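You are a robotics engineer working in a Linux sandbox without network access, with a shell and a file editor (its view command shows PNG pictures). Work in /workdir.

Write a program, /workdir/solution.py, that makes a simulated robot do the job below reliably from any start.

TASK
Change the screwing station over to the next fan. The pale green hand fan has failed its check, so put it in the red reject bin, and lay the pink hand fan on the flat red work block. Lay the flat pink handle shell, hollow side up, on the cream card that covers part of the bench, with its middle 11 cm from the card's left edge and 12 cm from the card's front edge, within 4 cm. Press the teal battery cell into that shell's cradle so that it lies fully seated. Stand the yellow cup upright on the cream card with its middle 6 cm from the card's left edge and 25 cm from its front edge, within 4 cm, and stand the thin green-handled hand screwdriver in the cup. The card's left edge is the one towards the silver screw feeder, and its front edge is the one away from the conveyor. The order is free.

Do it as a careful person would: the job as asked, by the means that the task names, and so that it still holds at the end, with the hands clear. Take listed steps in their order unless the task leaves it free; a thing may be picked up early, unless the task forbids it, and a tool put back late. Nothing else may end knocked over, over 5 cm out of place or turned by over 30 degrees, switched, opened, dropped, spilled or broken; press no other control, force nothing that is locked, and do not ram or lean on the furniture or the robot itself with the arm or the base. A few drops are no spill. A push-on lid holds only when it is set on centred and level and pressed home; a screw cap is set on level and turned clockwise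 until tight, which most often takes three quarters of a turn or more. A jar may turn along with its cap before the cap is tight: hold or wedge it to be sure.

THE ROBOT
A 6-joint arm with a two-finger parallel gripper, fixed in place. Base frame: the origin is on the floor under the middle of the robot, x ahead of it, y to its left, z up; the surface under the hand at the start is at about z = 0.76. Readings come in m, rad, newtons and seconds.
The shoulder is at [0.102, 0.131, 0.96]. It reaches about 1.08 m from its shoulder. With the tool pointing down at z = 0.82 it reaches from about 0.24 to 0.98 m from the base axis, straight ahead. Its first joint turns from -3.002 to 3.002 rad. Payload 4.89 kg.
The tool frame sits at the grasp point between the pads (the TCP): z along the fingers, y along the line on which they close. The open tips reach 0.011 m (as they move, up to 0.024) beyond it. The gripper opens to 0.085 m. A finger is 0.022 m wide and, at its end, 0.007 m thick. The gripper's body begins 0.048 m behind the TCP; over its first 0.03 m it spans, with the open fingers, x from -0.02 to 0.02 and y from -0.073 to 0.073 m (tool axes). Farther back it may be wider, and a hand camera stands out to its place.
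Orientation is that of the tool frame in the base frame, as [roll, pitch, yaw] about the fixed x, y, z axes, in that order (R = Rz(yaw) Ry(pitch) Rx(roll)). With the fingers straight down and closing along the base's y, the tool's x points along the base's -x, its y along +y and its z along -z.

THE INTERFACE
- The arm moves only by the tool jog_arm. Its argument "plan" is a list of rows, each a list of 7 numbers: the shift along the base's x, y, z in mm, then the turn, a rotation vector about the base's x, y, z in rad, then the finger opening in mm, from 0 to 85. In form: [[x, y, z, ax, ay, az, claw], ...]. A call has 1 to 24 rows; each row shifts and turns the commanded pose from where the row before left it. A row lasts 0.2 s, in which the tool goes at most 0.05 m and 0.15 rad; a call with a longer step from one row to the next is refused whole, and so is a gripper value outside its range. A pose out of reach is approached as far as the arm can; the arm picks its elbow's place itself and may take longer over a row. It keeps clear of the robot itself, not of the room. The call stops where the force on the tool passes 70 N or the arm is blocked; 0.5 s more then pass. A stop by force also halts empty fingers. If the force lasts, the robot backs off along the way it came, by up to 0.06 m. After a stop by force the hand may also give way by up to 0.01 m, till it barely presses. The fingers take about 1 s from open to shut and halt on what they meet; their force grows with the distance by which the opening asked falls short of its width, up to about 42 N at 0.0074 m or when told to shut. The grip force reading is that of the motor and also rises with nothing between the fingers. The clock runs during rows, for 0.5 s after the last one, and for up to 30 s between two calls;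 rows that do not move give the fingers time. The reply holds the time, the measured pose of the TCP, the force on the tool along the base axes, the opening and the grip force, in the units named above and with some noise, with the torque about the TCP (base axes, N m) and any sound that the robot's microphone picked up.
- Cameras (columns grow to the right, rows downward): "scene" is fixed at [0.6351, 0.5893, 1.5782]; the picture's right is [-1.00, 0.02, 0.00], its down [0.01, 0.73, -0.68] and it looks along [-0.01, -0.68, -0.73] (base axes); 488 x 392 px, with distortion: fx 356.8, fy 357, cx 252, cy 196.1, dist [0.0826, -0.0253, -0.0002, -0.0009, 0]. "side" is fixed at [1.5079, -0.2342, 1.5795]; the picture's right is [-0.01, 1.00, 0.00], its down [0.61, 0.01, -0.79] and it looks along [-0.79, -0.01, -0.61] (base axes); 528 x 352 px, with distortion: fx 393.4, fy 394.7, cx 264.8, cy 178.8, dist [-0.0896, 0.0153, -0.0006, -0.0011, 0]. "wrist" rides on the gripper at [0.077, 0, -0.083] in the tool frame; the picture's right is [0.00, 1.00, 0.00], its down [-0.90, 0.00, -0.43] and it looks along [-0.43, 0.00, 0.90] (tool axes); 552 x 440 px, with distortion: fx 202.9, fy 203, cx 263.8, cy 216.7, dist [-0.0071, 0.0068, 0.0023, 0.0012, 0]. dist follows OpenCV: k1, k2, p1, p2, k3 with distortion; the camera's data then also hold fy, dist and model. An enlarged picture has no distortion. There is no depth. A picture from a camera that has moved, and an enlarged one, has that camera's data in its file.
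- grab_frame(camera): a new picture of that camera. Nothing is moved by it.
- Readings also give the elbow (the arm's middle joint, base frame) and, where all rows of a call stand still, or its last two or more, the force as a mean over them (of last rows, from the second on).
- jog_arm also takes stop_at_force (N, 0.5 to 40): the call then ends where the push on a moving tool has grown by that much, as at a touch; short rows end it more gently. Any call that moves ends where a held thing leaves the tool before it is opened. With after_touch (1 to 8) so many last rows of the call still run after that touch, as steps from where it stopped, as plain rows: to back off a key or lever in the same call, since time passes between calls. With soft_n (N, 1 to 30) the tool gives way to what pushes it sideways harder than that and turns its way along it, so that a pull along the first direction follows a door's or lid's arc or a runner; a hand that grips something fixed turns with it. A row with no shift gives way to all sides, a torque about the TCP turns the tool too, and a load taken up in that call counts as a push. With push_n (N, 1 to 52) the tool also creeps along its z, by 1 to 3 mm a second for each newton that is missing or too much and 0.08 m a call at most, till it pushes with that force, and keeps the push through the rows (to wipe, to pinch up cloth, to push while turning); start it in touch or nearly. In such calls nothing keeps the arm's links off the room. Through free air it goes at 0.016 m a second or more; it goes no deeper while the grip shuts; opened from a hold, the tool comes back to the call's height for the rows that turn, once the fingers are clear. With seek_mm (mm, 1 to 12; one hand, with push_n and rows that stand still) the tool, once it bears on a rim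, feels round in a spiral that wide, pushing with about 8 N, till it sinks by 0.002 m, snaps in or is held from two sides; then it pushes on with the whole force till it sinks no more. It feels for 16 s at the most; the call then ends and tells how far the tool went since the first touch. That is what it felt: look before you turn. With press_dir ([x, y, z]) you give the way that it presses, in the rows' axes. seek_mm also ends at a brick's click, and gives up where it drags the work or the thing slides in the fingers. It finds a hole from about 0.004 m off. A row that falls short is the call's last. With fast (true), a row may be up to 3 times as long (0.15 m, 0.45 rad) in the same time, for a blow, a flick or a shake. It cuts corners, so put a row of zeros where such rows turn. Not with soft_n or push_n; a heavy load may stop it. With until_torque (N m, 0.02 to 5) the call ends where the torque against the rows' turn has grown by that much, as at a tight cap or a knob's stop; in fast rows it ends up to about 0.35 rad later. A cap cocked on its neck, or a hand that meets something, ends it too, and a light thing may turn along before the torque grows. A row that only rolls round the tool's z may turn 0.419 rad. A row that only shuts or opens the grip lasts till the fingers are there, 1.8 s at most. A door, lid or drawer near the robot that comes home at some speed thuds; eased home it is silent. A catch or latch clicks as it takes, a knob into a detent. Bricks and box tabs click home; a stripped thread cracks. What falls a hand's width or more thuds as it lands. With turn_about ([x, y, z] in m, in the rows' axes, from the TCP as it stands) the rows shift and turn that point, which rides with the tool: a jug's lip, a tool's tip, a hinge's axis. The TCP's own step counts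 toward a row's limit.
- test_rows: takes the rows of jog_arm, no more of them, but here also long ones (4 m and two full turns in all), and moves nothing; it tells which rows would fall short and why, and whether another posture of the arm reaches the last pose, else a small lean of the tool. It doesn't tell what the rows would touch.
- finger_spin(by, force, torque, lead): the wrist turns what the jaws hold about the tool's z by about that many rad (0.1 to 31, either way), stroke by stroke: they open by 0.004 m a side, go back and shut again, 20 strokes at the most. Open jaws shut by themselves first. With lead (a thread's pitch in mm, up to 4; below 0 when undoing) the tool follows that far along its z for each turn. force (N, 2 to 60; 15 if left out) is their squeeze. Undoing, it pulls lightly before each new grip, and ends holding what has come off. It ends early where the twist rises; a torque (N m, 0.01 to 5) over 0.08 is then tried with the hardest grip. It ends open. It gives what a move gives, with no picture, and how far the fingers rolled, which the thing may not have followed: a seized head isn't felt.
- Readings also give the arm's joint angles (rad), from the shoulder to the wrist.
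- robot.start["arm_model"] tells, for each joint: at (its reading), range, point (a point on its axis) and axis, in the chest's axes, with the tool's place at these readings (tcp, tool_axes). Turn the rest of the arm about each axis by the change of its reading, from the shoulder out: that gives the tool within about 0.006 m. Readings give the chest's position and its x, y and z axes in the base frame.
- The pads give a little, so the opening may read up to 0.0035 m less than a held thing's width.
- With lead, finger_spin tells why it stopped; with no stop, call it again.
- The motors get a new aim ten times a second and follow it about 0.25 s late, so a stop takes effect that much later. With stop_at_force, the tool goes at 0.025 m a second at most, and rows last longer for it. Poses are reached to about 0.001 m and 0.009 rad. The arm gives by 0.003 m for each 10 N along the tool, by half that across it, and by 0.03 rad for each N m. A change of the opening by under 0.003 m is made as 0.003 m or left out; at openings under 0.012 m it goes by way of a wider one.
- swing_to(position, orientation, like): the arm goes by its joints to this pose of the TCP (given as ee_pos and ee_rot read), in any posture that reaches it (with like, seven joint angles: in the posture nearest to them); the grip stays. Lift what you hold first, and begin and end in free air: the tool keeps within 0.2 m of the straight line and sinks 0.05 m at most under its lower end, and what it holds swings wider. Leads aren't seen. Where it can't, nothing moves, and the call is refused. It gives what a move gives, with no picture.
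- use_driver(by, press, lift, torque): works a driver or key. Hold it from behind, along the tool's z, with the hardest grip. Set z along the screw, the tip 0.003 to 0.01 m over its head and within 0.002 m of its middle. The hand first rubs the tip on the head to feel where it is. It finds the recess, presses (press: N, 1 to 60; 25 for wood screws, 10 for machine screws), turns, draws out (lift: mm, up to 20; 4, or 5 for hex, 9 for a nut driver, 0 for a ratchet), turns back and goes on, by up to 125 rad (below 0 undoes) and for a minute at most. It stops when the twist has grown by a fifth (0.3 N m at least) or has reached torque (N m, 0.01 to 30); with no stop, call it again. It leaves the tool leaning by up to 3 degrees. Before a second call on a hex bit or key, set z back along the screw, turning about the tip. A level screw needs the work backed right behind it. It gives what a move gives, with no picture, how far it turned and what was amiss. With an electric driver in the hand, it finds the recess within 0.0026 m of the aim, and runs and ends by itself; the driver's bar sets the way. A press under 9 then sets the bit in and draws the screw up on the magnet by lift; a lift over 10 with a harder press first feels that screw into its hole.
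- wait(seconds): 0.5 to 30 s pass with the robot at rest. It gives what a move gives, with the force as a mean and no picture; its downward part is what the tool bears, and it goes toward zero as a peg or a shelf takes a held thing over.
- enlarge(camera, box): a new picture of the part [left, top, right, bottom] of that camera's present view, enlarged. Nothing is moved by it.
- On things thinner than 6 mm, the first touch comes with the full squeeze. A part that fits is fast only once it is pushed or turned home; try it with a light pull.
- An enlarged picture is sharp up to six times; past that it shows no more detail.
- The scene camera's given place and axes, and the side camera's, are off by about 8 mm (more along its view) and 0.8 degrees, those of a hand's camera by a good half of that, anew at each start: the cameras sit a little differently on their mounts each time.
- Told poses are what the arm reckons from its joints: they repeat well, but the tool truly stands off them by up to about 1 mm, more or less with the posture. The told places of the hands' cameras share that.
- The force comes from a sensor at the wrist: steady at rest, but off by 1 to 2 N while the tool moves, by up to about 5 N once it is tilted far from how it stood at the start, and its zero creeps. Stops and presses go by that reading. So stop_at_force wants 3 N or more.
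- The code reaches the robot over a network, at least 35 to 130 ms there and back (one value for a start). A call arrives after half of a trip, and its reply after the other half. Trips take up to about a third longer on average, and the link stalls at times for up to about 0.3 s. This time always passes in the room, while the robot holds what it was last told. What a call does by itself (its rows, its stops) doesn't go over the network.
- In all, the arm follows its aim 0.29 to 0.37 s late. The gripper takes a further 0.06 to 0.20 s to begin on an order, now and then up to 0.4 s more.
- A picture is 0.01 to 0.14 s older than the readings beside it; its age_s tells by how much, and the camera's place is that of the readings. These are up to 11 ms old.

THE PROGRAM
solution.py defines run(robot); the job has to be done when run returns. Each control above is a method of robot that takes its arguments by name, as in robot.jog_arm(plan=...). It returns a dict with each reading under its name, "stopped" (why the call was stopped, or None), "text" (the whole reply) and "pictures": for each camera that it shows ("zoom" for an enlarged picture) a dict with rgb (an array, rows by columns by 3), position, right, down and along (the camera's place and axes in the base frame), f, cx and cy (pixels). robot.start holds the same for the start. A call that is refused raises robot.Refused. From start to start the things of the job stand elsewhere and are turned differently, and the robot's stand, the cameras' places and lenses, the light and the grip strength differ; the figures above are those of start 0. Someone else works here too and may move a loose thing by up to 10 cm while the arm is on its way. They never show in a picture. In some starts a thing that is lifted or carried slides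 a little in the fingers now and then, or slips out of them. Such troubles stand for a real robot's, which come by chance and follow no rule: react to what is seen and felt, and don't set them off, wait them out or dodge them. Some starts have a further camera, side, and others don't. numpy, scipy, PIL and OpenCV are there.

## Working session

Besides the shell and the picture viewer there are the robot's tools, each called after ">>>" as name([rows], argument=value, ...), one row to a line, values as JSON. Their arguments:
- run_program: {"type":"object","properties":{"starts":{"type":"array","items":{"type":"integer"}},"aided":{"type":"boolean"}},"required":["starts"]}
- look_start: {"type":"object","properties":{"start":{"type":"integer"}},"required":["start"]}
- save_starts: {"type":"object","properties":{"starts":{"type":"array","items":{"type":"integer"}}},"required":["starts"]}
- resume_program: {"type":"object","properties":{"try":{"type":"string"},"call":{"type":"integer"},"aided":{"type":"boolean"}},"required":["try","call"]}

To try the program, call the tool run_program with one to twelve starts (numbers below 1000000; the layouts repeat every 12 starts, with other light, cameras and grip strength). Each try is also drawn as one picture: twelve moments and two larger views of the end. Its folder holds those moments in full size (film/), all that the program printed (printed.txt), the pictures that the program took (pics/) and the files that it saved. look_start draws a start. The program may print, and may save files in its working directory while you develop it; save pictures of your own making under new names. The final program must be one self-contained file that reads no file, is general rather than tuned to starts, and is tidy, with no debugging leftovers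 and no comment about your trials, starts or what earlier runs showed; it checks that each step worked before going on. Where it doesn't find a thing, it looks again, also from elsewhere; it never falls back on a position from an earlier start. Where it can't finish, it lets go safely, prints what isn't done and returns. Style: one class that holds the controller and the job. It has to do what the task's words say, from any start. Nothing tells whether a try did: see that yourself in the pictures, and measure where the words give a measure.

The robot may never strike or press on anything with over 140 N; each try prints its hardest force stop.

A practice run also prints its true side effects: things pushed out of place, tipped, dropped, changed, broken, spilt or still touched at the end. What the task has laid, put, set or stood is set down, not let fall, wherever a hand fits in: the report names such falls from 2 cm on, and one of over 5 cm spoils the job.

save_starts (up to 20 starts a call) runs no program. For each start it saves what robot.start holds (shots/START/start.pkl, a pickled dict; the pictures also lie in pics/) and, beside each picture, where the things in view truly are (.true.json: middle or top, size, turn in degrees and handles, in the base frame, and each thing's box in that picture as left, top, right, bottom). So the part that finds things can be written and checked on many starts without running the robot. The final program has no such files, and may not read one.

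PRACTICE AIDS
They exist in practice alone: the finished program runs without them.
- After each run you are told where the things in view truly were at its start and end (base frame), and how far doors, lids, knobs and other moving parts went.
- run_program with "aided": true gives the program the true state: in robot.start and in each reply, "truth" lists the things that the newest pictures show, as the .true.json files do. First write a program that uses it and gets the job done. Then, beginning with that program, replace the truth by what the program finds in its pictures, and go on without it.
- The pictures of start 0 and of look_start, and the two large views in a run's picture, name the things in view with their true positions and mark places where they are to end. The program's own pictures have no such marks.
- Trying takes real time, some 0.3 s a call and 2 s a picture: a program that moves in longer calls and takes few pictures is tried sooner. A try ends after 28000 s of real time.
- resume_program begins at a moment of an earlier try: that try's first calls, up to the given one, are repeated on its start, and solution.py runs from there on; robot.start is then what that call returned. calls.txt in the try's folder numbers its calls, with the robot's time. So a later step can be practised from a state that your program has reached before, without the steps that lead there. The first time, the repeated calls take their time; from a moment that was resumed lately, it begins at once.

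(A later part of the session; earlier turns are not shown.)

```bash
cd /workdir && cat p3.py p4.py pdev.py; cat n.sh; cat ed.py; ls runs
```

```text
# ---------------------------------------------------------------- finding things
# Ranges of log(red / green) and log(blue / green), with the card as white, and a least brightness.

COLOURS = {
    "cream": ((-0.06, 0.07), (-0.09, 0.05), 70),
    "silver": ((-0.14, 0.03), (0.075, 0.6), 0),
    "steel": ((-0.06, 0.12), (-0.08, 0.075), 50),
    "pale green": ((-0.36, -0.07), (-0.16, 0.0), 100),
    "green shade": ((-0.3, 0.1), (-0.2, -0.025), 45),
    "green sheen": ((-0.3, -0.06), (0.0, 0.1), 185),
    "pink": ((0.055, 0.45), (0.0, 0.2), 45),
    "teal": ((-5, -0.62), (-0.09, 0.13), 85),
    "teal shade": ((-5, -0.42), (-0.12, 0.15), 15),
    "green": ((-5, -0.45), (-0.7, -0.12), 20),
    "blue": ((-5, -0.6), (0.14, 0.45), 30),
    "yellow": ((-0.02, 0.45), (-4, -0.25), 25),
    "red": ((0.45, 4), (-0.06, 0.3), 20),
    "deep red": ((0.95, 4), (-0.25, 0.3), 15),
    "brick red": ((0.12, 0.9), (-0.35, -0.01), 20),
    "glare": ((-0.3, 0.1), (0.05, 0.25), 205),
    "trim grey": ((-0.25, 0.05), (0.08, 0.3), 95),
}


def in_colours(view, white):
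    """The view with a mask for each of the colours."""
    smooth = cv2.GaussianBlur(np.float32(view.rgb), (0, 0), 0.8) * np.float32(white[1] / white)
    red, green, blue = np.log(cv2.split(smooth + 4))
    tints = cv2.merge([red - green, blue - green, smooth.max(2)])
    view.masks = {name: cv2.medianBlur(cv2.inRange(tints, (a, c, least), (b, d, 999)), 3) > 0
                  for name, ((a, b), (c, d), least) in COLOURS.items()}
    view.masks["red"] |= view.masks["deep red"]
    view.masks["glare"] |= cv2.medianBlur(view.rgb.max(2), 3) > 249
    return view


def pixels_per_metre(view, point):
    return view.f / max(apply(view.inverse, point)[2], 0.05)


def small_parts(mask, area):
    _, labels, stats, _ = cv2.connectedComponentsWithStats(np.uint8(mask), connectivity=4)
    return mask & (stats[:, cv2.CC_STAT_AREA] < area)[labels]


def largest_part(mask):
    labels, _ = ndimage.label(mask)
    return labels == 1 + np.bincount(labels.ravel(), minlength=2)[1:].argmax()


def mask_of(view, kind, hidden, size):
    """The pixels that may show a thing so many pixels long, with its glare, trim and holes."""
    main, *further = (view.masks[colour] & ~hidden for colour in kind.colours)
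    mask = np.any([main, *(small_parts(part, 0.3 * size ** 2) for part in further)], axis=0)
    if further:
        mask = ~grow(~grow(mask, 1 + size / 150), 1 + size / 150)
    count, labels = cv2.connectedComponents(np.uint8(mask))
    mask &= (ndimage.mean(main, labels, range(count)) > 0.15)[labels]
    return mask | small_parts(ndimage.binary_fill_holes(mask) & ~mask, 0.2 * size ** 2)


def likeness(view, kind, mask, hidden, pose):
    """From 0 to 1: how well the thing at this pose fills the mask and ends where the mask does."""
    shape = silhouette(view, placed(pose, kind.shown))
    seen = shape & ~hidden
    around = grow(shape, 2 + 0.2 * np.sqrt(shape.sum())) & mask & ~hidden
    if (seen & view.masks[kind.colours[0]]).sum() < max(0.22 * seen.sum(), 15):
        return 0.0
    return (seen & grow(mask, 1)).sum() / (seen | around).sum()


def share_in_view(view, kind, hidden, pose):
    return 1 - sample(np.float32(hidden), project(view, apply(pose, kind.dots)), 1).mean()


def rough_poses(view, kind, blob, hidden, spot, support):
    """The few resting poses near a spot that cover a blob best."""
    size = kind.length * pixels_per_metre(view, spot)
    reward = np.where(grow(blob, 0.03 * size), 1, np.where(hidden, 0, -1))
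    reward = cv2.GaussianBlur(np.float32(reward), (0, 0), 0.5 + 0.02 * size)
    steps = np.linspace(-0.3, 0.3, 9) * kind.length
    found = []
    for rest in kind.rests:
        ring = []
        for yaw in kind.yaws:
            pose = turn(yaw * Z) @ rest
            places = spot - apply(pose, kind.middle) + box(steps, steps, [0])
            places[:, 2] = support(places)
            scores = sample(reward, project(view, apply(pose, kind.dots) + places[:, None]), 0).mean(1)
            ring.append((scores.max(), shift(places[scores.argmax()]) @ pose))
        peaks = ndimage.maximum_filter1d([score for score, _ in ring], 5, mode="wrap")
        found += [entry for entry, peak in zip(ring, peaks) if entry[0] >= peak]
    found.sort(key=lambda entry: -entry[0])
    return [pose for score, pose in found[:3 + len(kind.rests)] if score > max(0.1, found[0][0] - 0.25)]


def refine(view, kind, edges, hidden, pose):
    """Slide and turn a resting thing until its outline fits."""
    middle = apply(pose, kind.middle)

    def moved(values):
        return shift([*values[:2], 0]) @ about(middle, values[2] * Z) @ pose

    return moved(fit_outline(view, edges, hidden, lambda values: placed(moved(values), kind.shown),
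                             np.zeros(3), [0.05, 0.05, 30]))


def tip_first(view, pose):
    """The screwdriver's pose, turned to the end of its handle from which a thin line runs."""
    if abs(pose[2, 0]) > 0.5:
        return pose
    grey = view.rgb.max(2)
    width = 2 * int(0.006 * pixels_per_metre(view, pose[:3, 3])) + 3
    lines = cv2.dilate(cv2.absdiff(grey, cv2.medianBlur(grey, width)), np.ones((width // 2 + 1,) * 2))
    lines = np.where(view.hidden, -1.0, lines)

    def contrast(way):
        shaft = apply(way, np.linspace([-0.022, 0, 0.0045], [0.05, 0, 0.0045], 20))
        values = sample(lines, project(view, shaft), -1)
        return np.median([15, 15, *values[values >= 0]])

    return max(pose, pose @ about(KINDS["screwdriver"].middle, 180 * Z), key=contrast)


def detect(view, kind, mask, hidden, table, support, allowed, poses):
    """The pose, of those given and those that the mask suggests, that fits best, and its score."""
    main = mask & view.masks[kind.colours[0]]
    size = kind.length * view.f / (view.pose[2, 3] - table)
    count, labels, _, centres = cv2.connectedComponentsWithStats(
        np.uint8(grow(~grow(~mask, 0.02 * size), 0.1 * size)))
    for label, spot in zip(range(1, count), on_plane(view, centres[1:], table + kind.middle[2])):
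        area = silhouette(view, placed(shift(spot - kind.middle), kind.shown)).sum()
        if allowed(spot) and main[labels == label].sum() > max(0.12 * area, 15):
            poses = poses + rough_poses(view, kind, mask, hidden, spot, support)
    edges = mask_edges(mask, hidden)
    best = None, 0.0
    for pose in poses if len(edges[0]) > 10 else []:
        if apply(pose, kind.body.corners)[:, 2].min() < table - 0.004:
            continue
        pose = refine(view, kind, edges, hidden, pose)
        share = share_in_view(view, kind, hidden, pose)
        score = likeness(view, kind, mask, hidden, pose) - 0.4 * (1 - share)
        if score > best[1] and allowed(apply(pose, kind.middle)):
            best = pose, score
    return best


# ---------------------------------------------------------------- the card

CELL = 0.005
GRID = np.dstack([*np.mgrid[-1.2:1.3:CELL, -1.3:1.3:CELL], np.zeros((500, 520))])


def from_above(view, image, height):
    """A picture laid out on the cells of a level plane."""
    pixels = np.clip(project(view, GRID + height * Z), -9, 9999)
    return cv2.remap(np.float32(image), np.float32(pixels), None, cv2.INTER_LINEAR)


def pale_spots(view, height):
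    """The middles of the three brightest wide patches within reach."""
    red, green, blue = cv2.split(np.float32(view.rgb))
    warmth = from_above(view, (2 * np.minimum(red, green) - blue / 2) * ~view.hidden, height)
    warmth = cv2.erode(cv2.medianBlur(warmth, 5), np.ones((19, 19))) * (norm(GRID, axis=2) < 1.05)
    for _ in range(3):
        spot = GRID[ndimage.maximum_position(warmth)]
        yield spot + height * Z
        warmth *= norm(GRID - spot, axis=2) > 0.3


def measure_card(view, height):
    """The card: its colour, a bare place on it, its size and a frame at its middle.

    The frame's x points to the conveyor. None where there is no card.
    """
    spot = next(pale_spots(view, height))
    patch = silhouette(view, [spot + box([-0.04, 0.04], [-0.04, 0.04], [0])]) & ~view.hidden
    if not patch.any():
        return None
    white = np.median(view.rgb[patch], axis=0) + 0.5
    masks = in_colours(view, white).masks
    pale = masks["cream"] & (view.rgb[..., 1] > 0.6 * white[1])
    cream = from_above(view, pale, height) > 0.5
    labels, count = ndimage.label(grow(~grow(~grow(cream, 1), 8), 7))
    if not count:
        return None
    card = labels == 1 + np.bincount(labels.ravel())[1:].argmax()
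    card = (labels > 0) & ndimage.binary_propagation(card, mask=grow(labels > 0, 2))
    middle, size, yaw = cv2.minAreaRect(np.float32(GRID[card][:, :2]))
    belt = GRID[from_above(view, masks["green"] & ~view.hidden, height) > 0.5]
    ways = [(shift([*middle, height]) @ turn((yaw + 90 * k) * Z), np.roll(size, k)) for k in range(4)]
    belts = [(abs(apply(inv(pose), belt)[:, :2] - [size[0] / 2 + 0.12, 0]) < 0.12).all(1).sum()
             for pose, size in ways]
    pose, size = ways[np.argmax(belts)]
    room = ndimage.distance_transform_edt(cream & card) * CELL
    bare = GRID[ndimage.maximum_position(room * (norm(GRID, axis=2) < 0.92))] + height * Z
    rim = grow(card, 3) & ~card
    whole = (from_above(view, ~view.hidden, height)[rim].mean() > 0.85 and min(size) > 0.28
             and max(belts) > 100 and card.sum() * CELL ** 2 > 0.7 * size[0] * size[1])
    return SimpleNamespace(white=view.rgb[pale].mean(0), frame=pose, size=size, bare=bare,
                           whole=whole, left=1)


# ================= DEV ONLY
import pickle, time, traceback, copy
CAP=330
NAMES={'finished hand fan':'green fan','screwless hand fan':'pink fan','handle shell':'shell','battery cell':'battery','screw cup':'cup','small screwdriver':'screwdriver','reject bin':'bin','red work block':'block','electric screwdriver':'electric driver','screw feeder':'feeder'}
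class Capped(Exception): pass
class Proxy:
    def __init__(s,r): s.r=r; s.start=r.start; s.Refused=r.Refused; s.log=[('start',{},s.pack(r.start))]; s.t=0; s.lines=[]; s.T={}; s.snap={}; s.job=None; s.H=None; s.louds=0
    def pack(s,o):
        o=dict(o)
        if o.get('pictures'): o['pictures']={k:{**p,'rgb':cv2.imencode('.jpg',np.ascontiguousarray(p['rgb'],np.uint8)[...,::-1],[cv2.IMWRITE_JPEG_QUALITY,98,cv2.IMWRITE_JPEG_SAMPLING_FACTOR,cv2.IMWRITE_JPEG_SAMPLING_FACTOR_444])[1]} for k,p in o['pictures'].items()}
        return o
    def note(s,*a,loud=False):
        t='%3d %6.1f '%(len(s.log)-1,s.t)+' '.join(str(x) for x in a); s.lines.append(t)
        if loud:
            s.louds+=1
            if s.louds<5: print(t[:110])
    def __getattr__(s,k):
        def f(**a):
            if len(s.log)>CAP: raise Capped()
            o=getattr(s.r,k)(**a); s.log.append((k,a,s.pack(o))); s.t=o.get('time_s',s.t); g=s.job and s.job.grip
            if k=='jog_arm': s.note('   jog',len(a['plan']),{q:v for q,v in a.items() if q!='plan'} or '',o['ee_pos'],'F',o['wrist_force'],'g',round(a['plan'][-1][6],1),o['grip_width'],o['grip_force'],(o['stopped'] or '')[:50],'REACH' if any('out of reach' in q for q in o) else '')
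            if o.get('heard'): s.note('HEARD',o['heard'])
            for t in o.get('truth') or []:
                if t['name'] in NAMES and 'centre' in t and (t['centre'][1]>-.7 or t['name']!='finished hand fan'):
                    n=NAMES[t['name']]; d=norm(np.subtract(s.T.get(n,t['centre']),t['centre']))
                    if g and g.name==n and 'ee_pos' in o:
                        h=(np.subtract(t['centre'],o['ee_pos'])@Rotation.from_euler('xyz',o['ee_rot']).as_matrix()*1000).round(1)
                        s.note('   held',n,t['centre'],t['yaw'],t.get('tilt'),h,'SLID %s'%(h-s.H[1]).round(1) if s.H and s.H[0] is g and norm(h-s.H[1])>2 else ''); s.H=(g,h)
                    elif n not in s.T or d>.0015: s.note('   truth',n,t['centre'],t['yaw'],t.get('tilt'),'MOVED %.0f'%(1000*d) if d>.008 else '')
                    s.T[n]=t['centre']
            return o
        return f
def ps(p): return '(%.4f %.4f %.4f y%.1f p%.0f t%.0f)'%(*p[:3,3],heading(p[:3,0]),np.degrees(np.arcsin(np.clip(-p[2,0],-1,1))),angle_between(p[:3,2],Z))
class Dev(Changeover):
    def picture(s,points=None):
        v=super().picture(points)
        s.robot.snap[len(s.robot.log)-1]=copy.deepcopy({**{k:q for k,q in vars(s).items() if k not in('robot','lens','reading')},'what':'pic','reading':{k:q for k,q in s.reading.items() if k!='pictures'}})
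        return v
    def update(s,view,name,wanted=False,leeway=0.0):
        old=s.poses.get(name); r=super().update(view,name,wanted,leeway); new=s.poses.get(name)
        if new is not old or wanted: s.robot.note('  see' if not wanted else '  SEE',name,r,'LOST' if new is None else ps(new)+' %.2f'%s.scores[name]+(' kept' if new is old else '' if old is None else ' d%.1f'%(1000*norm((new-old)[:3,3]))))
        return r
    def check_load(s):
        h=s.grip.held; s.dbg=''; r=super().check_load(); d=s.grip.held@inv(h)
        s.robot.note('  load',s.grip.name,r,(1000*d[:3,3]).round(1),round(np.degrees(np.arctan2(d[0,2],d[0,0])),1),s.dbg)
        return r
    def plan(s,c,g):
        t=time.process_time(); r=super().plan(c,g); s.robot.note('  plan',r[0].name,'grip',ps(r[0].tool),'%.1f'%r[0].cost,'put',ps(r[1]),'thing',ps(r[1]@r[0].held),'%.1fs'%(time.process_time()-t)); return r
    def calibrate_camera(s):
        super().calibrate_camera(); d=inv(CAMERA)@s.camera; s.robot.note('camera',(d[:3,3]*1000).round(1),(Rotation.from_matrix(d[:3,:3]).as_rotvec()*1000).round(1))
    def survey(s): super().survey(); s.robot.note('table',round(s.table,4),'marks',ps(s.mark('shell')),ps(s.mark('cup')),s.card.size)
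    def is_done(s,n):
        r=super().is_done(n); s.robot.note('is_done',n,r); return r
    def still_there(s,n):
        r=super().still_there(n); s.robot.note('  still',n,r); return r
    def find_at_cup(s,roll):
        s.dbg=''; r=super().find_at_cup(roll); s.robot.note('find_at_cup',r,s.dbg); return r
    def recover(s):
        s.robot.note('TROUBLE',traceback.format_exc().strip().split('\n')[-1].split(': ',1)[-1],loud=True); return super().recover()
for _n in('pick','put','let_go','locate','press_battery'):
    def _w(s,*a,_n=_n):
        s.robot.note(_n,*[x for x in a if isinstance(x,str)]); return getattr(Changeover,_n)(s,*a)
    setattr(Dev,_n,_w)
def run(robot,save=True):
    if 'wrist' not in (robot.start.get('pictures') or {}):
        robot.start['pictures']={c:robot.grab_frame(camera=c)['pictures'][c] for c in('scene','wrist')}
    p=Proxy(robot)
    try: p.job=Dev(p); p.job.run()
    except Capped: print('CAPPED')
    except Exception: p.note('CRASH',traceback.format_exc()); print(traceback.format_exc()[-400:])
    p.note('end cpu %.0f'%time.process_time())
    if save: pickle.dump(p.log,open('log.pkl','wb')); pickle.dump(p.snap,open('snap.pkl','wb')); open('notes.txt','w').write('\n'.join(p.lines)+'\n')
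    return p
#!/bin/sh
# n.sh run.start from to [exclude-regex]
awk -v a=$2 -v b=$3 '$1>=a && $1<=b' runs/$(echo $1 | sed 's/\./_start/')/notes.txt | grep -vE "${4:-  see |plan}" | sed -E 's/ +/ /g; s/stopped in row ([0-9]+).*/STOP\1/; s/.stop_at_force.: //' | cut -c1-170
def sub(f,*pairs):
    s=open(f).read()
    for a,b in zip(pairs[::2],pairs[1::2]):
        assert s.count(a)==1,(f,s.count(a),a[:60]); s=s.replace(a,b)
    open(f,'w').write(s)
def redef(f,name,text):
    "replace a whole def (function or method)"
    import re
    s=open(f).read(); m=re.search(r'^( *)def %s\('%name,s,re.M); ind=m.group(1)
    e=re.compile(r'\n+(?= {0,%d}[^\s)\]])'%len(ind)).search(s,m.end())
    s=s[:m.start()]+text.strip('\n')+(s[e.start():] if e else '\n'); open(f,'w').write(s)
002_start0
003_start0
004_start0
005_start0
006_start0
006_start25
006_start26
006_start27
006_start28
006_start29
006_start30
006_start31
006_start32
006_start33
006_start34
006_start35
007_start0
007_start2
008_start36
008_start37
008_start38
008_start39
008_start40
008_start41
008_start42
008_start43
008_start44
008_start45
008_start46
008_start47
009_start48
009_start49
009_start50
009_start51
009_start52
009_start53
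009_start54
009_start55
009_start56
009_start57
009_start58
009_start59
010_start60
010_start61
010_start62
010_start63
010_start64
010_start65
010_start66
010_start67
010_start68
010_start69
010_start70
010_start71
013_start61
013_start62
013_start64
014_start72
014_start73
014_start74
014_start75
014_start76
014_start77
014_start78
014_start79
014_start80
014_start81
014_start82
014_start83
015_start72
015_start73
015_start75
016_start73
016_start74
016_start77
017_start84
017_start85
017_start86
017_start87
017_start88
017_start89
```

```bash
cd /workdir && ./n.sh 017.87 55 100 "  see " ; echo ------; grep -n "load\|TROUBLE\|pick\|put" runs/014_start82/notes.txt | cut -c1-200 | head -50
```

```text
 55 121.9 jog 5 [0.6735, -0.4108, 0.8585] F [-0.5, -0.4, -0.6] g 36.0 0.0364 0.1 
 55 121.9 held pink fan [0.658, -0.438, 0.784] -60.0 4 [-13.4 -27.8 74.7] SLID [ 0.8 -27.9 63.5]
 55 121.9 DROP pink fan (0.6629 -0.4391 0.8096 y-55.9 p-3 t3)
 56 124.2 jog 6 [0.6735, -0.4108, 0.8584] F [-0.7, 0.1, -0.5] g 12.0 0.0116 0.1 
 56 124.2 held pink fan [0.658, -0.438, 0.784] -60.0 4 [-13.5 -27.9 74.5] 
 56 124.2 TROUBLE the pink fan slipped out of the fingers
 57 126.0 jog 5 [0.6736, -0.411, 0.8991] F [0.1, -0.1, -0.3] g 12.0 0.0116 0.0 
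 57 126.0 locate pink fan
 58 128.3 jog 8 [0.6735, -0.4107, 1.04] F [-0.2, -0.1, -0.6] g 85.0 0.0853 0.0 
 60 131.3 jog 7 [0.6518, -0.4785, 0.9631] F [0.2, -0.3, 0.6] g 85.0 0.0853 0.0 
 61 131.3 SEE pink fan True (0.6560 -0.4402 0.7631 y-60.4 p-3 t3) 0.97 d5.4
 61 131.3 is_done pink fan False
 61 131.3 pick pink fan
 61 131.3 plan pink fan grip (0.6487 -0.4269 0.7950 y119.6 p-0 t180) 1.5 put (0.7934 -0.1501 0.8250 y137.3 p0 t180) thing (0.8043 -0.1605 0.7931 y-42.7 p-3 t3) 0.1s
 62 134.3 jog 7 [0.649, -0.4259, 0.8646] F [0.2, -0.5, 0.6] g 85.0 0.0853 0.0 
 63 134.3 SEE pink fan False (0.6560 -0.4402 0.7631 y-60.4 p-3 t3) 0.97 kept
 63 134.3 locate pink fan
 64 137.1 jog 7 [0.6489, -0.4802, 0.9635] F [0.3, 0.2, -0.2] g 85.0 0.0853 0.1 
 65 137.1 SEE pink fan True (0.6563 -0.4403 0.7631 y-60.4 p-3 t3) 0.97 d0.4
 65 137.1 plan pink fan grip (0.6490 -0.4271 0.7950 y119.6 p-0 t180) 1.5 put (0.7934 -0.1501 0.8250 y137.3 p0 t180) thing (0.8043 -0.1605 0.7931 y-42.7 p-3 t3) 0.0s
 66 141.1 jog 8 [0.649, -0.427, 0.8252] F [0.1, -0.3, 0.1] g 38.0 0.0384 0.1 
 67 142.1 jog 1 [0.6489, -0.427, 0.8252] F [0.9, -0.1, 0.2] g 38.0 0.0384 0.1 
 68 142.1 still pink fan True
 69 144.4 jog 7 {4.5} [0.6492, -0.4275, 0.7954] F [0.2, 0.0, 0.3] g 38.0 0.0384 0.0 
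 70 146.1 jog 1 [0.6493, -0.4274, 0.7955] F [0.3, 0.4, 1.0] g 12.0 0.0239 21.8 
 70 146.1 truth pink fan [0.656, -0.439, 0.784] -60.0 4 
 71 147.7 jog 4 [0.6491, -0.4269, 0.8251] F [0.2, -0.6, -2.1] g 12.0 0.0239 21.1 
 71 147.7 held pink fan [0.656, -0.439, 0.814] -60.0 4 [-13.9 0.1 11.1] 
 71 147.7 put
 71 147.7 plan pink fan grip (0.6491 -0.4269 0.8251 y119.8 p0 t180) 1.5 put (0.7934 -0.1501 0.8250 y137.3 p0 t180) thing (0.8043 -0.1605 0.7931 y-42.7 p-3 t3) 0.0s
 72 152.6 jog 20 [0.8816, -0.2312, 1.0049] F [-0.5, -0.2, -0.6] g 12.0 0.0239 21.8 
 72 152.6 held pink fan [0.878, -0.228, 0.947] -43.0 62 [ 4.7 0.1 57.9] SLID [18.6 0. 46.8]
 73 152.6 SEE block True (0.8123 -0.1784 0.7598 y47.2 p-0 t0) 0.99 d1.2
 73 152.6 plan pink fan grip (0.8816 -0.2312 1.0049 y137.1 p-0 t180) 1.5 put (0.7943 -0.1508 0.8250 y137.2 p0 t180) thing (0.8053 -0.1612 0.7931 y-42.8 p-3 t3) 0.0s
 74 155.9 jog 10 [0.7946, -0.1515, 0.9501] F [0.1, -0.4, -1.5] g 12.0 0.0239 22.0 
 74 155.9 held pink fan [0.79, -0.148, 0.89] -44.0 64 [ 5.8 -0.2 60.1] SLID [ 1.1 -0.3 2.2]
 75 155.9 load pink fan False [ 0. -0. 0.] 0.0 0.31 0.47
 76 157.7 jog 21 {4.5} [0.7945, -0.151, 0.9398] F [0.1, 0.1, -1.7] g 12.0 0.0239 21.5 STOP1
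 76 157.7 held pink fan [0.79, -0.147, 0.879] -44.0 64 [ 6.1 0.4 60.8] 
 77 159.2 jog 4 [0.7934, -0.1506, 0.9705] F [0.1, -0.3, -2.3] g 12.0 0.0239 22.0 
 77 159.2 held pink fan [0.789, -0.147, 0.91] -44.0 64 [ 5.7 0. 60.5] 
 78 159.2 load pink fan False [ 0. -0. 0.] 0.0 0.57 0.63
 78 159.2 plan pink fan grip (0.7934 -0.1506 0.9705 y137.2 p0 t180) 1.5 put (0.7943 -0.1508 0.8250 y137.2 p0 t180) thing (0.8053 -0.1612 0.7931 y-42.8 p-3 t3) 0.0s
 79 162.1 jog 9 [0.8827, -0.2327, 1.0045] F [-0.3, 0.1, -1.8] g 12.0 0.0239 21.7 
 79 162.1 held pink fan [0.878, -0.229, 0.944] -44.0 64 [ 6. -0.1 60.5] 
 80 162.1 SEE block True (0.8122 -0.1783 0.7598 y47.3 p-0 t0) 0.99 d0.2
 80 162.1 plan pink fan grip (0.8827 -0.2327 1.0045 y137.2 p0 t180) 1.5 put (0.7942 -0.1506 0.8250 y137.3 p0 t180) thing (0.8052 -0.1611 0.7931 y-42.7 p-3 t3) 0.0s
 81 165.5 jog 10 [0.7944, -0.1509, 0.9497] F [0.6, -0.6, -1.3] g 12.0 0.0239 22.5 
 81 165.5 held pink fan [0.79, -0.147, 0.889] -44.0 64 [ 5.9 0.3 60.7] 
 82 165.5 load pink fan False [ 0. -0. 0.] 0.0 0.31 0.45
 83 167.2 jog 21 {4.5} [0.7944, -0.1506, 0.9396] F [0.1, -0.3, -1.5] g 12.0 0.0239 21.6 STOP1
 83 167.2 held pink fan [0.79, -0.147, 0.879] -45.0 64 [ 5.7 0. 60.6] 
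 84 168.8 jog 4 [0.7945, -0.1505, 0.97] F [0.2, -0.1, -1.4] g 12.0 0.0239 22.1 
 84 168.8 held pink fan [0.79, -0.147, 0.91] -45.0 64 [ 5.7 -0.1 60. ] 
 85 168.8 load pink fan False [ 0. -0. 0.] 0.0 0.56 0.63
 85 168.8 plan pink fan grip (0.7945 -0.1505 0.9700 y137.2 p0 t180) 1.5 put (0.7942 -0.1506 0.8250 y137.3 p0 t180) thing (0.8052 -0.1611 0.7931 y-42.7 p-3 t3) 0.0s
 86 171.7 jog 9 [0.8823, -0.2325, 1.0046] F [0.2, 0.1, -2.1] g 12.0 0.0239 21.7 
 86 171.7 held pink fan [0.878, -0.229, 0.944] -45.0 64 [ 5.6 0. 60.6] 
 87 171.7 SEE block True (0.8124 -0.1782 0.7598 y47.3 p-0 t0) 1.00 d0.2
 87 171.7 plan pink fan grip (0.8823 -0.2325 1.0046 y137.2 p0 t180) 1.5 put (0.7944 -0.1506 0.8250 y137.3 p0 t180) thing (0.8054 -0.1610 0.7931 y-42.7 p-3 t3) 0.0s
 88 175.0 jog 10 [0.7944, -0.15, 0.9505] F [-0.1, -0.4, -1.2] g 12.0 0.0239 21.4 
 88 175.0 held pink fan [0.79, -0.146, 0.89] -45.0 64 [ 6. 0.3 60.5] 
 89 175.0 load pink fan False [ 0. -0. 0.] 0.0 0.31 0.46
 90 176.8 jog 21 {4.5} [0.7944, -0.1508, 0.9397] F [0.4, -0.1, -0.8] g 12.0 0.0239 21.8 STOP1
 90 176.8 held pink fan [0.79, -0.147, 0.879] -44.0 64 [ 5.9 0.3 60.7] 
 91 178.3 jog 4 [0.7944, -0.1507, 0.9697] F [0.0, 0.0, -2.7] g 12.0 0.0239 21.6 
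 91 178.3 held pink fan [0.789, -0.147, 0.909] -44.0 64 [ 6.5 -0.4 60.7] 
 92 178.3 load pink fan False [ 0. -0. 0.] 0.0 0.31 0.46
 92 178.3 TROUBLE it did not come to rest where it should
 93 180.3 jog 5 [0.7945, -0.1507, 1.0101] F [0.3, -0.2, -2.1] g 12.0 0.0239 22.3 
 93 180.3 held pink fan [0.789, -0.147, 0.95] -44.0 64 [ 6.6 -0.5 60.1] 
 93 180.3 put
 93 180.3 plan pink fan grip (0.7945 -0.1507 1.0101 y137.7 p-0 t180) 1.5 put (0.6489 -0.4271 0.7950 y120.0 p0 t180) thing (0.6563 -0.4403 0.7631 y-60.0 p-3 t3) 0.0s
 94 185.1 jog 20 [0.6484, -0.4265, 0.8256] F [0.1, 0.3, 1.3] g 12.0 0.0239 21.7 
 94 185.1 held pink fan [0.654, -0.438, 0.787] -60.0 3 [-12.8 -0.7 38.6] SLID [-19.4 -0.2 -21.5]
 95 185.1 load pink fan False [ 0. -0. 0.] 0.0 0.80 0.85
 96 186.7 jog 21 {4.5} [0.6493, -0.4275, 0.8217] F [0.5, -0.1, -1.8] g 12.0 0.0244 21.9 STOP3
 96 186.7 held pink fan [0.654, -0.44, 0.784] -60.0 6 [-13.3 -1.7 37.7] 
 97 188.2 jog 4 [0.6494, -0.4274, 0.8521] F [-0.1, -0.4, -2.0] g 12.0 0.0244 22.2 
 97 188.2 held pink fan [0.654, -0.44, 0.815] -60.0 6 [-13.3 -1.8 37.1] 
 98 188.2 load pink fan False [ 0. -0. 0.] 0.0 0.73 0.81
 98 188.2 plan pink fan grip (0.6494 -0.4274 0.8521 y119.8 p-0 t179) 1.5 put (0.6489 -0.4271 0.7950 y120.0 p0 t180) thing (0.6563 -0.4403 0.7631 y-60.0 p-3 t3) 0.0s
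 99 190.2 jog 5 [0.6485, -0.4273, 0.8248] F [-0.2, -0.4, -1.5] g 12.0 0.0244 21.8 
 99 190.2 held pink fan [0.654, -0.44, 0.788] -60.0 6 [-13.8 -1.3 36.8] 
100 190.2 load pink fan False [ 0. -0. 0.] 0.0 0.70 0.80
------
43: 33   59.8 pick green fan
44: 33   59.8   plan green fan grip (0.8684 -0.2622 0.8307 y45.1 p-0 t180) 4.3 put (0.9450 0.0588 0.8220 y-167.8 p-4 t176) thing (0.9735 0.0649 0.7801 y12.2 p4 t4) 0.8s
48: 35   67.5   plan green fan grip (0.8684 -0.2622 0.8307 y45.1 p-0 t180) 3.2 put (0.9450 0.0588 0.8220 y-167.8 p-4 t176) thing (0.9735 0.0649 0.7801 y12.2 p4 t4) 0.4s
55: 41   78.5 put
56: 41   78.5   plan green fan grip (0.8687 -0.2618 0.9100 y45.4 p-0 t180) 3.2 put (0.9450 0.0588 0.8220 y-167.8 p-4 t176) thing (0.9735 0.0649 0.7801 y12.2 p4 t4) 0.0s
60: 44   86.7   plan green fan grip (0.9439 0.0583 0.9326 y-167.8 p1 t179) 3.2 put (0.9450 0.0588 0.8220 y-167.8 p-4 t176) thing (0.9735 0.0649 0.7801 y12.2 p4 t4) 0.0s
62: 46   88.7   load green fan False [ 0. -0.  0.] 0.0 0.98 0.99
76: 54  110.0 pick pink fan
77: 54  110.0   plan pink fan grip (0.6770 -0.5442 0.7961 y122.7 p-0 t180) 1.4 put (0.8309 -0.2553 0.8261 y137.7 p-0 t180) thing (0.8419 -0.2656 0.7942 y-42.3 p-3 t3) 0.1s
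80: 56  112.7   plan pink fan grip (0.6777 -0.5435 0.7961 y123.0 p-0 t180) 1.3 put (0.8309 -0.2553 0.8261 y137.7 p0 t180) thing (0.8419 -0.2656 0.7942 y-42.3 p-3 t3) 0.1s
87: 62  121.9 put
88: 62  121.9   plan pink fan grip (0.6777 -0.5432 0.8264 y123.2 p0 t179) 1.3 put (0.8309 -0.2553 0.8261 y137.7 p0 t180) thing (0.8419 -0.2656 0.7942 y-42.3 p-3 t3) 0.0s
91: 64  126.5   plan pink fan grip (0.8752 -0.2956 0.9457 y137.6 p0 t180) 1.3 put (0.8298 -0.2555 0.8261 y137.4 p0 t180) thing (0.8408 -0.2658 0.7942 y-42.6 p-3 t3) 0.0s
93: 66  129.1   load pink fan False [0. 0. 0.] 0.0 0.78 0.83
96: 69  136.7   load pink fan False [0. 0. 0.] 0.0 0.84 0.89
97: 69  136.7   plan pink fan grip (0.8295 -0.2551 0.9480 y137.1 p-0 t180) 1.3 put (0.8298 -0.2555 0.8261 y137.4 p0 t180) thing (0.8408 -0.2658 0.7942 y-42.6 p-3 t3) 0.0s
100: 71  138.9   plan pink fan grip (0.8742 -0.2966 0.9459 y137.6 p-0 t180) 1.3 put (0.8297 -0.2554 0.8261 y137.4 p0 t180) thing (0.8407 -0.2658 0.7942 y-42.6 p-3 t3) 0.0s
102: 73  141.4   load pink fan False [0. 0. 0.] 0.0 0.85 0.90
105: 76  149.0   load pink fan False [0. 0. 0.] 0.0 0.87 0.92
106: 76  149.0   plan pink fan grip (0.8294 -0.2551 0.9467 y137.1 p0 t179) 1.3 put (0.8297 -0.2554 0.8261 y137.4 p0 t180) thing (0.8407 -0.2658 0.7942 y-42.6 p-3 t3) 0.0s
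109: 78  151.2   plan pink fan grip (0.8746 -0.2963 0.9458 y137.6 p0 t179) 1.3 put (0.8299 -0.2554 0.8261 y137.4 p0 t180) thing (0.8409 -0.2658 0.7942 y-42.5 p-3 t3) 0.0s
111: 80  153.6   load pink fan False [0. 0. 0.] 0.0 0.83 0.89
114: 83  160.7   load pink fan False [0. 0. 0.] 0.0 0.83 0.90
115: 83  160.7 TROUBLE it did not come to rest where it should
117: 84  162.6 put
118: 84  162.6   plan pink fan grip (0.8298 -0.2553 0.9864 y137.1 p0 t180) 1.3 put (0.6784 -0.5431 0.7961 y120.0 p0 t180) thing (0.6858 -0.5563 0.7642 y-60.0 p-3 t3) 0.0s
120: 86  167.4   load pink fan False [0. 0. 0.] 0.0 0.91 0.95
129: 91  175.6 pick pink fan
130: 91  175.6   plan pink fan grip (0.6771 -0.5426 0.7961 y120.2 p-0 t180) 1.4 put (0.8299 -0.2554 0.8261 y137.4 p0 t180) thing (0.8409 -0.2658 0.7942 y-42.5 p-3 t3) 0.1s
133: 93  178.4   plan pink fan grip (0.6782 -0.5418 0.7961 y120.4 p-0 t180) 1.3 put (0.8299 -0.2554 0.8261 y137.4 p0 t180) thing (0.8409 -0.2658 0.7942 y-42.5 p-3 t3) 0.1s
140: 99  187.5 put
141: 99  187.5   plan pink fan grip (0.6780 -0.5414 0.8259 y120.1 p-0 t180) 1.3 put (0.8299 -0.2554 0.8261 y137.4 p0 t180) thing (0.8409 -0.2658 0.7942 y-42.5 p-3 t3) 0.0s
144:101  192.1   plan pink fan grip (0.8746 -0.2958 0.9465 y137.7 p-0 t179) 1.3 put (0.8297 -0.2554 0.8261 y137.4 p0 t180) thing (0.8407 -0.2658 0.7942 y-42.6 p-3 t3) 0.0s
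146:103  194.4   load pink fan False [ 0. -0.  0.] 0.0 0.88 0.89
159:110  210.6 pick shell
160:110  210.6   plan shell grip (0.5411 -0.3181 0.7853 y73.1 p-0 t180) 2.2 put (0.6346 -0.5301 0.7853 y75.0 p-0 t180) thing (0.6346 -0.5301 0.7609 y75.0 p-0 t0) 0.4s
163:112  215.1   plan shell grip (0.5433 -0.3181 0.7853 y73.7 p-0 t180) 1.6 put (0.6346 -0.5301 0.7853 y75.0 p-0 t180) thing (0.6346 -0.5301 0.7609 y75.0 p-0 t0) 0.4s
170:118  225.2 put
171:118  225.2   plan shell grip (0.5434 -0.3182 0.8354 y73.8 p-0 t180) 1.6 put (0.6346 -0.5301 0.7853 y75.0 p-0 t180) thing (0.6346 -0.5301 0.7609 y75.0 p-0 t0) 0.0s
173:120  228.8   load shell False [0. 0. 0.] 0.0 0.94 0.96
186:127  241.9 pick battery
187:127  241.9   plan battery grip (0.5956 -0.2607 0.7889 y133.1 p-0 t180) 2.9 put (0.6304 -0.5397 0.7909 y74.5 p-0 t180) thing (0.6288 -0.5455 0.7629 y74.5 p-0 t0) 0.0s
190:129  244.5   plan battery grip (0.5957 -0.2603 0.7889 y133.1 p-0 t180) 2.8 put (0.6304 -0.5397 0.7909 y74.5 p-0 t180) thing (0.6288 -0.5455 0.7629 y74.5 p-0 t0) 0.0s
197:135  253.8 put
198:135  253.8   plan battery grip (0.5955 -0.2597 0.8287 y133.2 p-0 t180) 2.8 put (0.6304 -0.5397 0.7909 y74.5 p-0 t180) thing (0.6288 -0.5455 0.7629 y74.5 p-0 t0) 0.0s
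201:137  258.3   plan battery grip (0.6145 -0.5982 0.8609 y74.5 p0 t180) 2.8 put (0.6321 -0.5399 0.7909 y74.9 p-0 t180) thing (0.6306 -0.5457 0.7629 y74.9 p-0 t0) 0.0s
203:138  260.7   load battery False [ 0. -0.  0.] 0.0 
228:154  291.9 pick cup
229:154  291.9   plan cup grip (0.7111 -0.1282 0.8513 y155.1 p10 t170) 2.2 put (0.7627 -0.5875 0.8513 y135.0 p10 t170) thing (0.7619 -0.5867 0.7609 y-15.0 p0 t0) 1.1s
232:156  296.3   plan cup grip (0.7112 -0.1279 0.8513 y154.7 p10 t170) 2.2 put (0.7627 -0.5875 0.8513 y135.0 p10 t170) thing (0.7619 -0.5867 0.7609 y-15.0 p-0 t0) 1.0s
```

```bash
cd /workdir; for s in 72 73 74 75 76 77 78 79 80 81 82 83; do echo -n "$s: "; grep -A14 "pick pink" runs/014_start$s/notes.txt | grep "g 12.0" | head -1 | awk '{print $NF, $(NF-1)}'; done
```

```text
72: 23.0 0.024
73: 24.6 0.0241
74: 40.8 0.0241
75: 25.0 0.0241
76: 24.2 0.024
77: 34.1 0.0239
78: 29.8 0.024
79: 34.7 0.024
80: 40.0 0.0239
81: 35.9 0.0241
82: 25.2 0.024
83: 21.0 0.024
```

```bash
cd /workdir && for d in runs/00[89]_* runs/010_* runs/013_* runs/01[567]_*; do grep -H "held.*fan.*SLID" $d/notes.txt | sed -E 's/ +/ /g; s/runs.//; s/.notes.txt//' | head -3; done | cut -c1-150
```

```text
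008_start44:261 610.6 held green fan [0.897, 0.279, 0.927] -102.0 10 [14.6 -0.3 20.4] SLID [ 0.4 -0.5 2.2]
008_start44:287 667.9 held green fan [0.469, -0.396, 1.015] 122.0 19 [13.6 -0.6 25.8] SLID [-1.3 -0.8 3.4]
008_start44:305 714.6 held green fan [0.052, -0.543, 1.013] 75.0 25 [13.3 0.3 27.4] SLID [-0.5 0.8 2. ]
008_start45: 45 90.4 held green fan [0.915, 0.196, 0.922] -20.0 9 [14.4 -0.2 24.1] SLID [-0.9 -0.6 3.1]
008_start45: 67 138.1 held pink fan [0.684, -0.421, 0.784] -55.0 4 [-15.8 -48.5 135.3] SLID [ -2.4 -48.4 116.3]
008_start47: 43 92.5 held green fan [0.93, 0.02, 0.958] 108.0 14 [15.9 0.5 24.9] SLID [ 2.5 -0.5 1.1]
009_start49: 76 146.1 held pink fan [0.906, -0.254, 0.962] -43.0 1 [-19.2 0.3 14.4] SLID [-1.6 0.2 1.7]
009_start55: 58 107.5 held green fan [0.946, 0.174, 0.947] 173.0 14 [15.7 1.4 21.7] SLID [0.6 1.5 1.8]
009_start55: 62 116.9 held green fan [0.945, 0.173, 0.802] 174.0 6 [14.6 1.2 24.1] SLID [-0.9 0.1 1.9]
009_start55: 78 143.2 held pink fan [0.675, -0.43, 0.784] -56.0 4 [-16.8 -34.1 93.5] SLID [ -4. -35.1 81.7]
010_start63: 35 74.8 held green fan [0.87, 0.249, 0.977] -75.0 8 [15.8 -0.2 22. ] SLID [0.1 0. 2. ]
010_start63: 41 89.9 held green fan [0.87, 0.252, 0.789] -75.0 2 [14.7 -0.1 25.3] SLID [-1.1 0.3 3.4]
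010_start63: 78 186.8 held green fan [0.868, 0.25, 0.788] -74.0 3 [15.9 -0.2 18.5] SLID [-0.1 0.1 -3.1]
017_start84: 53 115.2 held pink fan [0.713, -0.441, 0.784] -55.0 4 [-32.6 -63.9 133.6] SLID [-19.8 -63.6 121.5]
017_start85: 49 95.8 held green fan [0.962, 0.129, 0.965] -114.0 17 [15.4 0.2 23. ] SLID [0. 0.2 2.1]
017_start85: 72 148.7 held pink fan [0.711, -0.443, 0.784] -59.0 4 [-20.3 -43.5 107.2] SLID [ -5.9 -44. 94.7]
017_start86: 68 137.6 held pink fan [0.74, -0.477, 0.784] -63.0 4 [-22.8 -47.7 107.1] SLID [ -9.9 -47.1 95.6]
017_start87: 55 121.9 held pink fan [0.658, -0.438, 0.784] -60.0 4 [-13.4 -27.8 74.7] SLID [ 0.8 -27.9 63.5]
017_start87: 72 152.6 held pink fan [0.878, -0.228, 0.947] -43.0 62 [ 4.7 0.1 57.9] SLID [18.6 0. 46.8]
017_start87: 74 155.9 held pink fan [0.79, -0.148, 0.89] -44.0 64 [ 5.8 -0.2 60.1] SLID [ 1.1 -0.3 2.2]
017_start88: 54 113.3 held pink fan [0.685, -0.479, 0.784] -52.0 4 [-18.6 -17. 54.9] SLID [ -3.4 -16.9 42.5]
017_start89: 59 124.5 held pink fan [0.691, -0.475, 0.784] -62.0 4 [-27.6 -37. 68.7] SLID [-13.7 -37.6 57.5]
```

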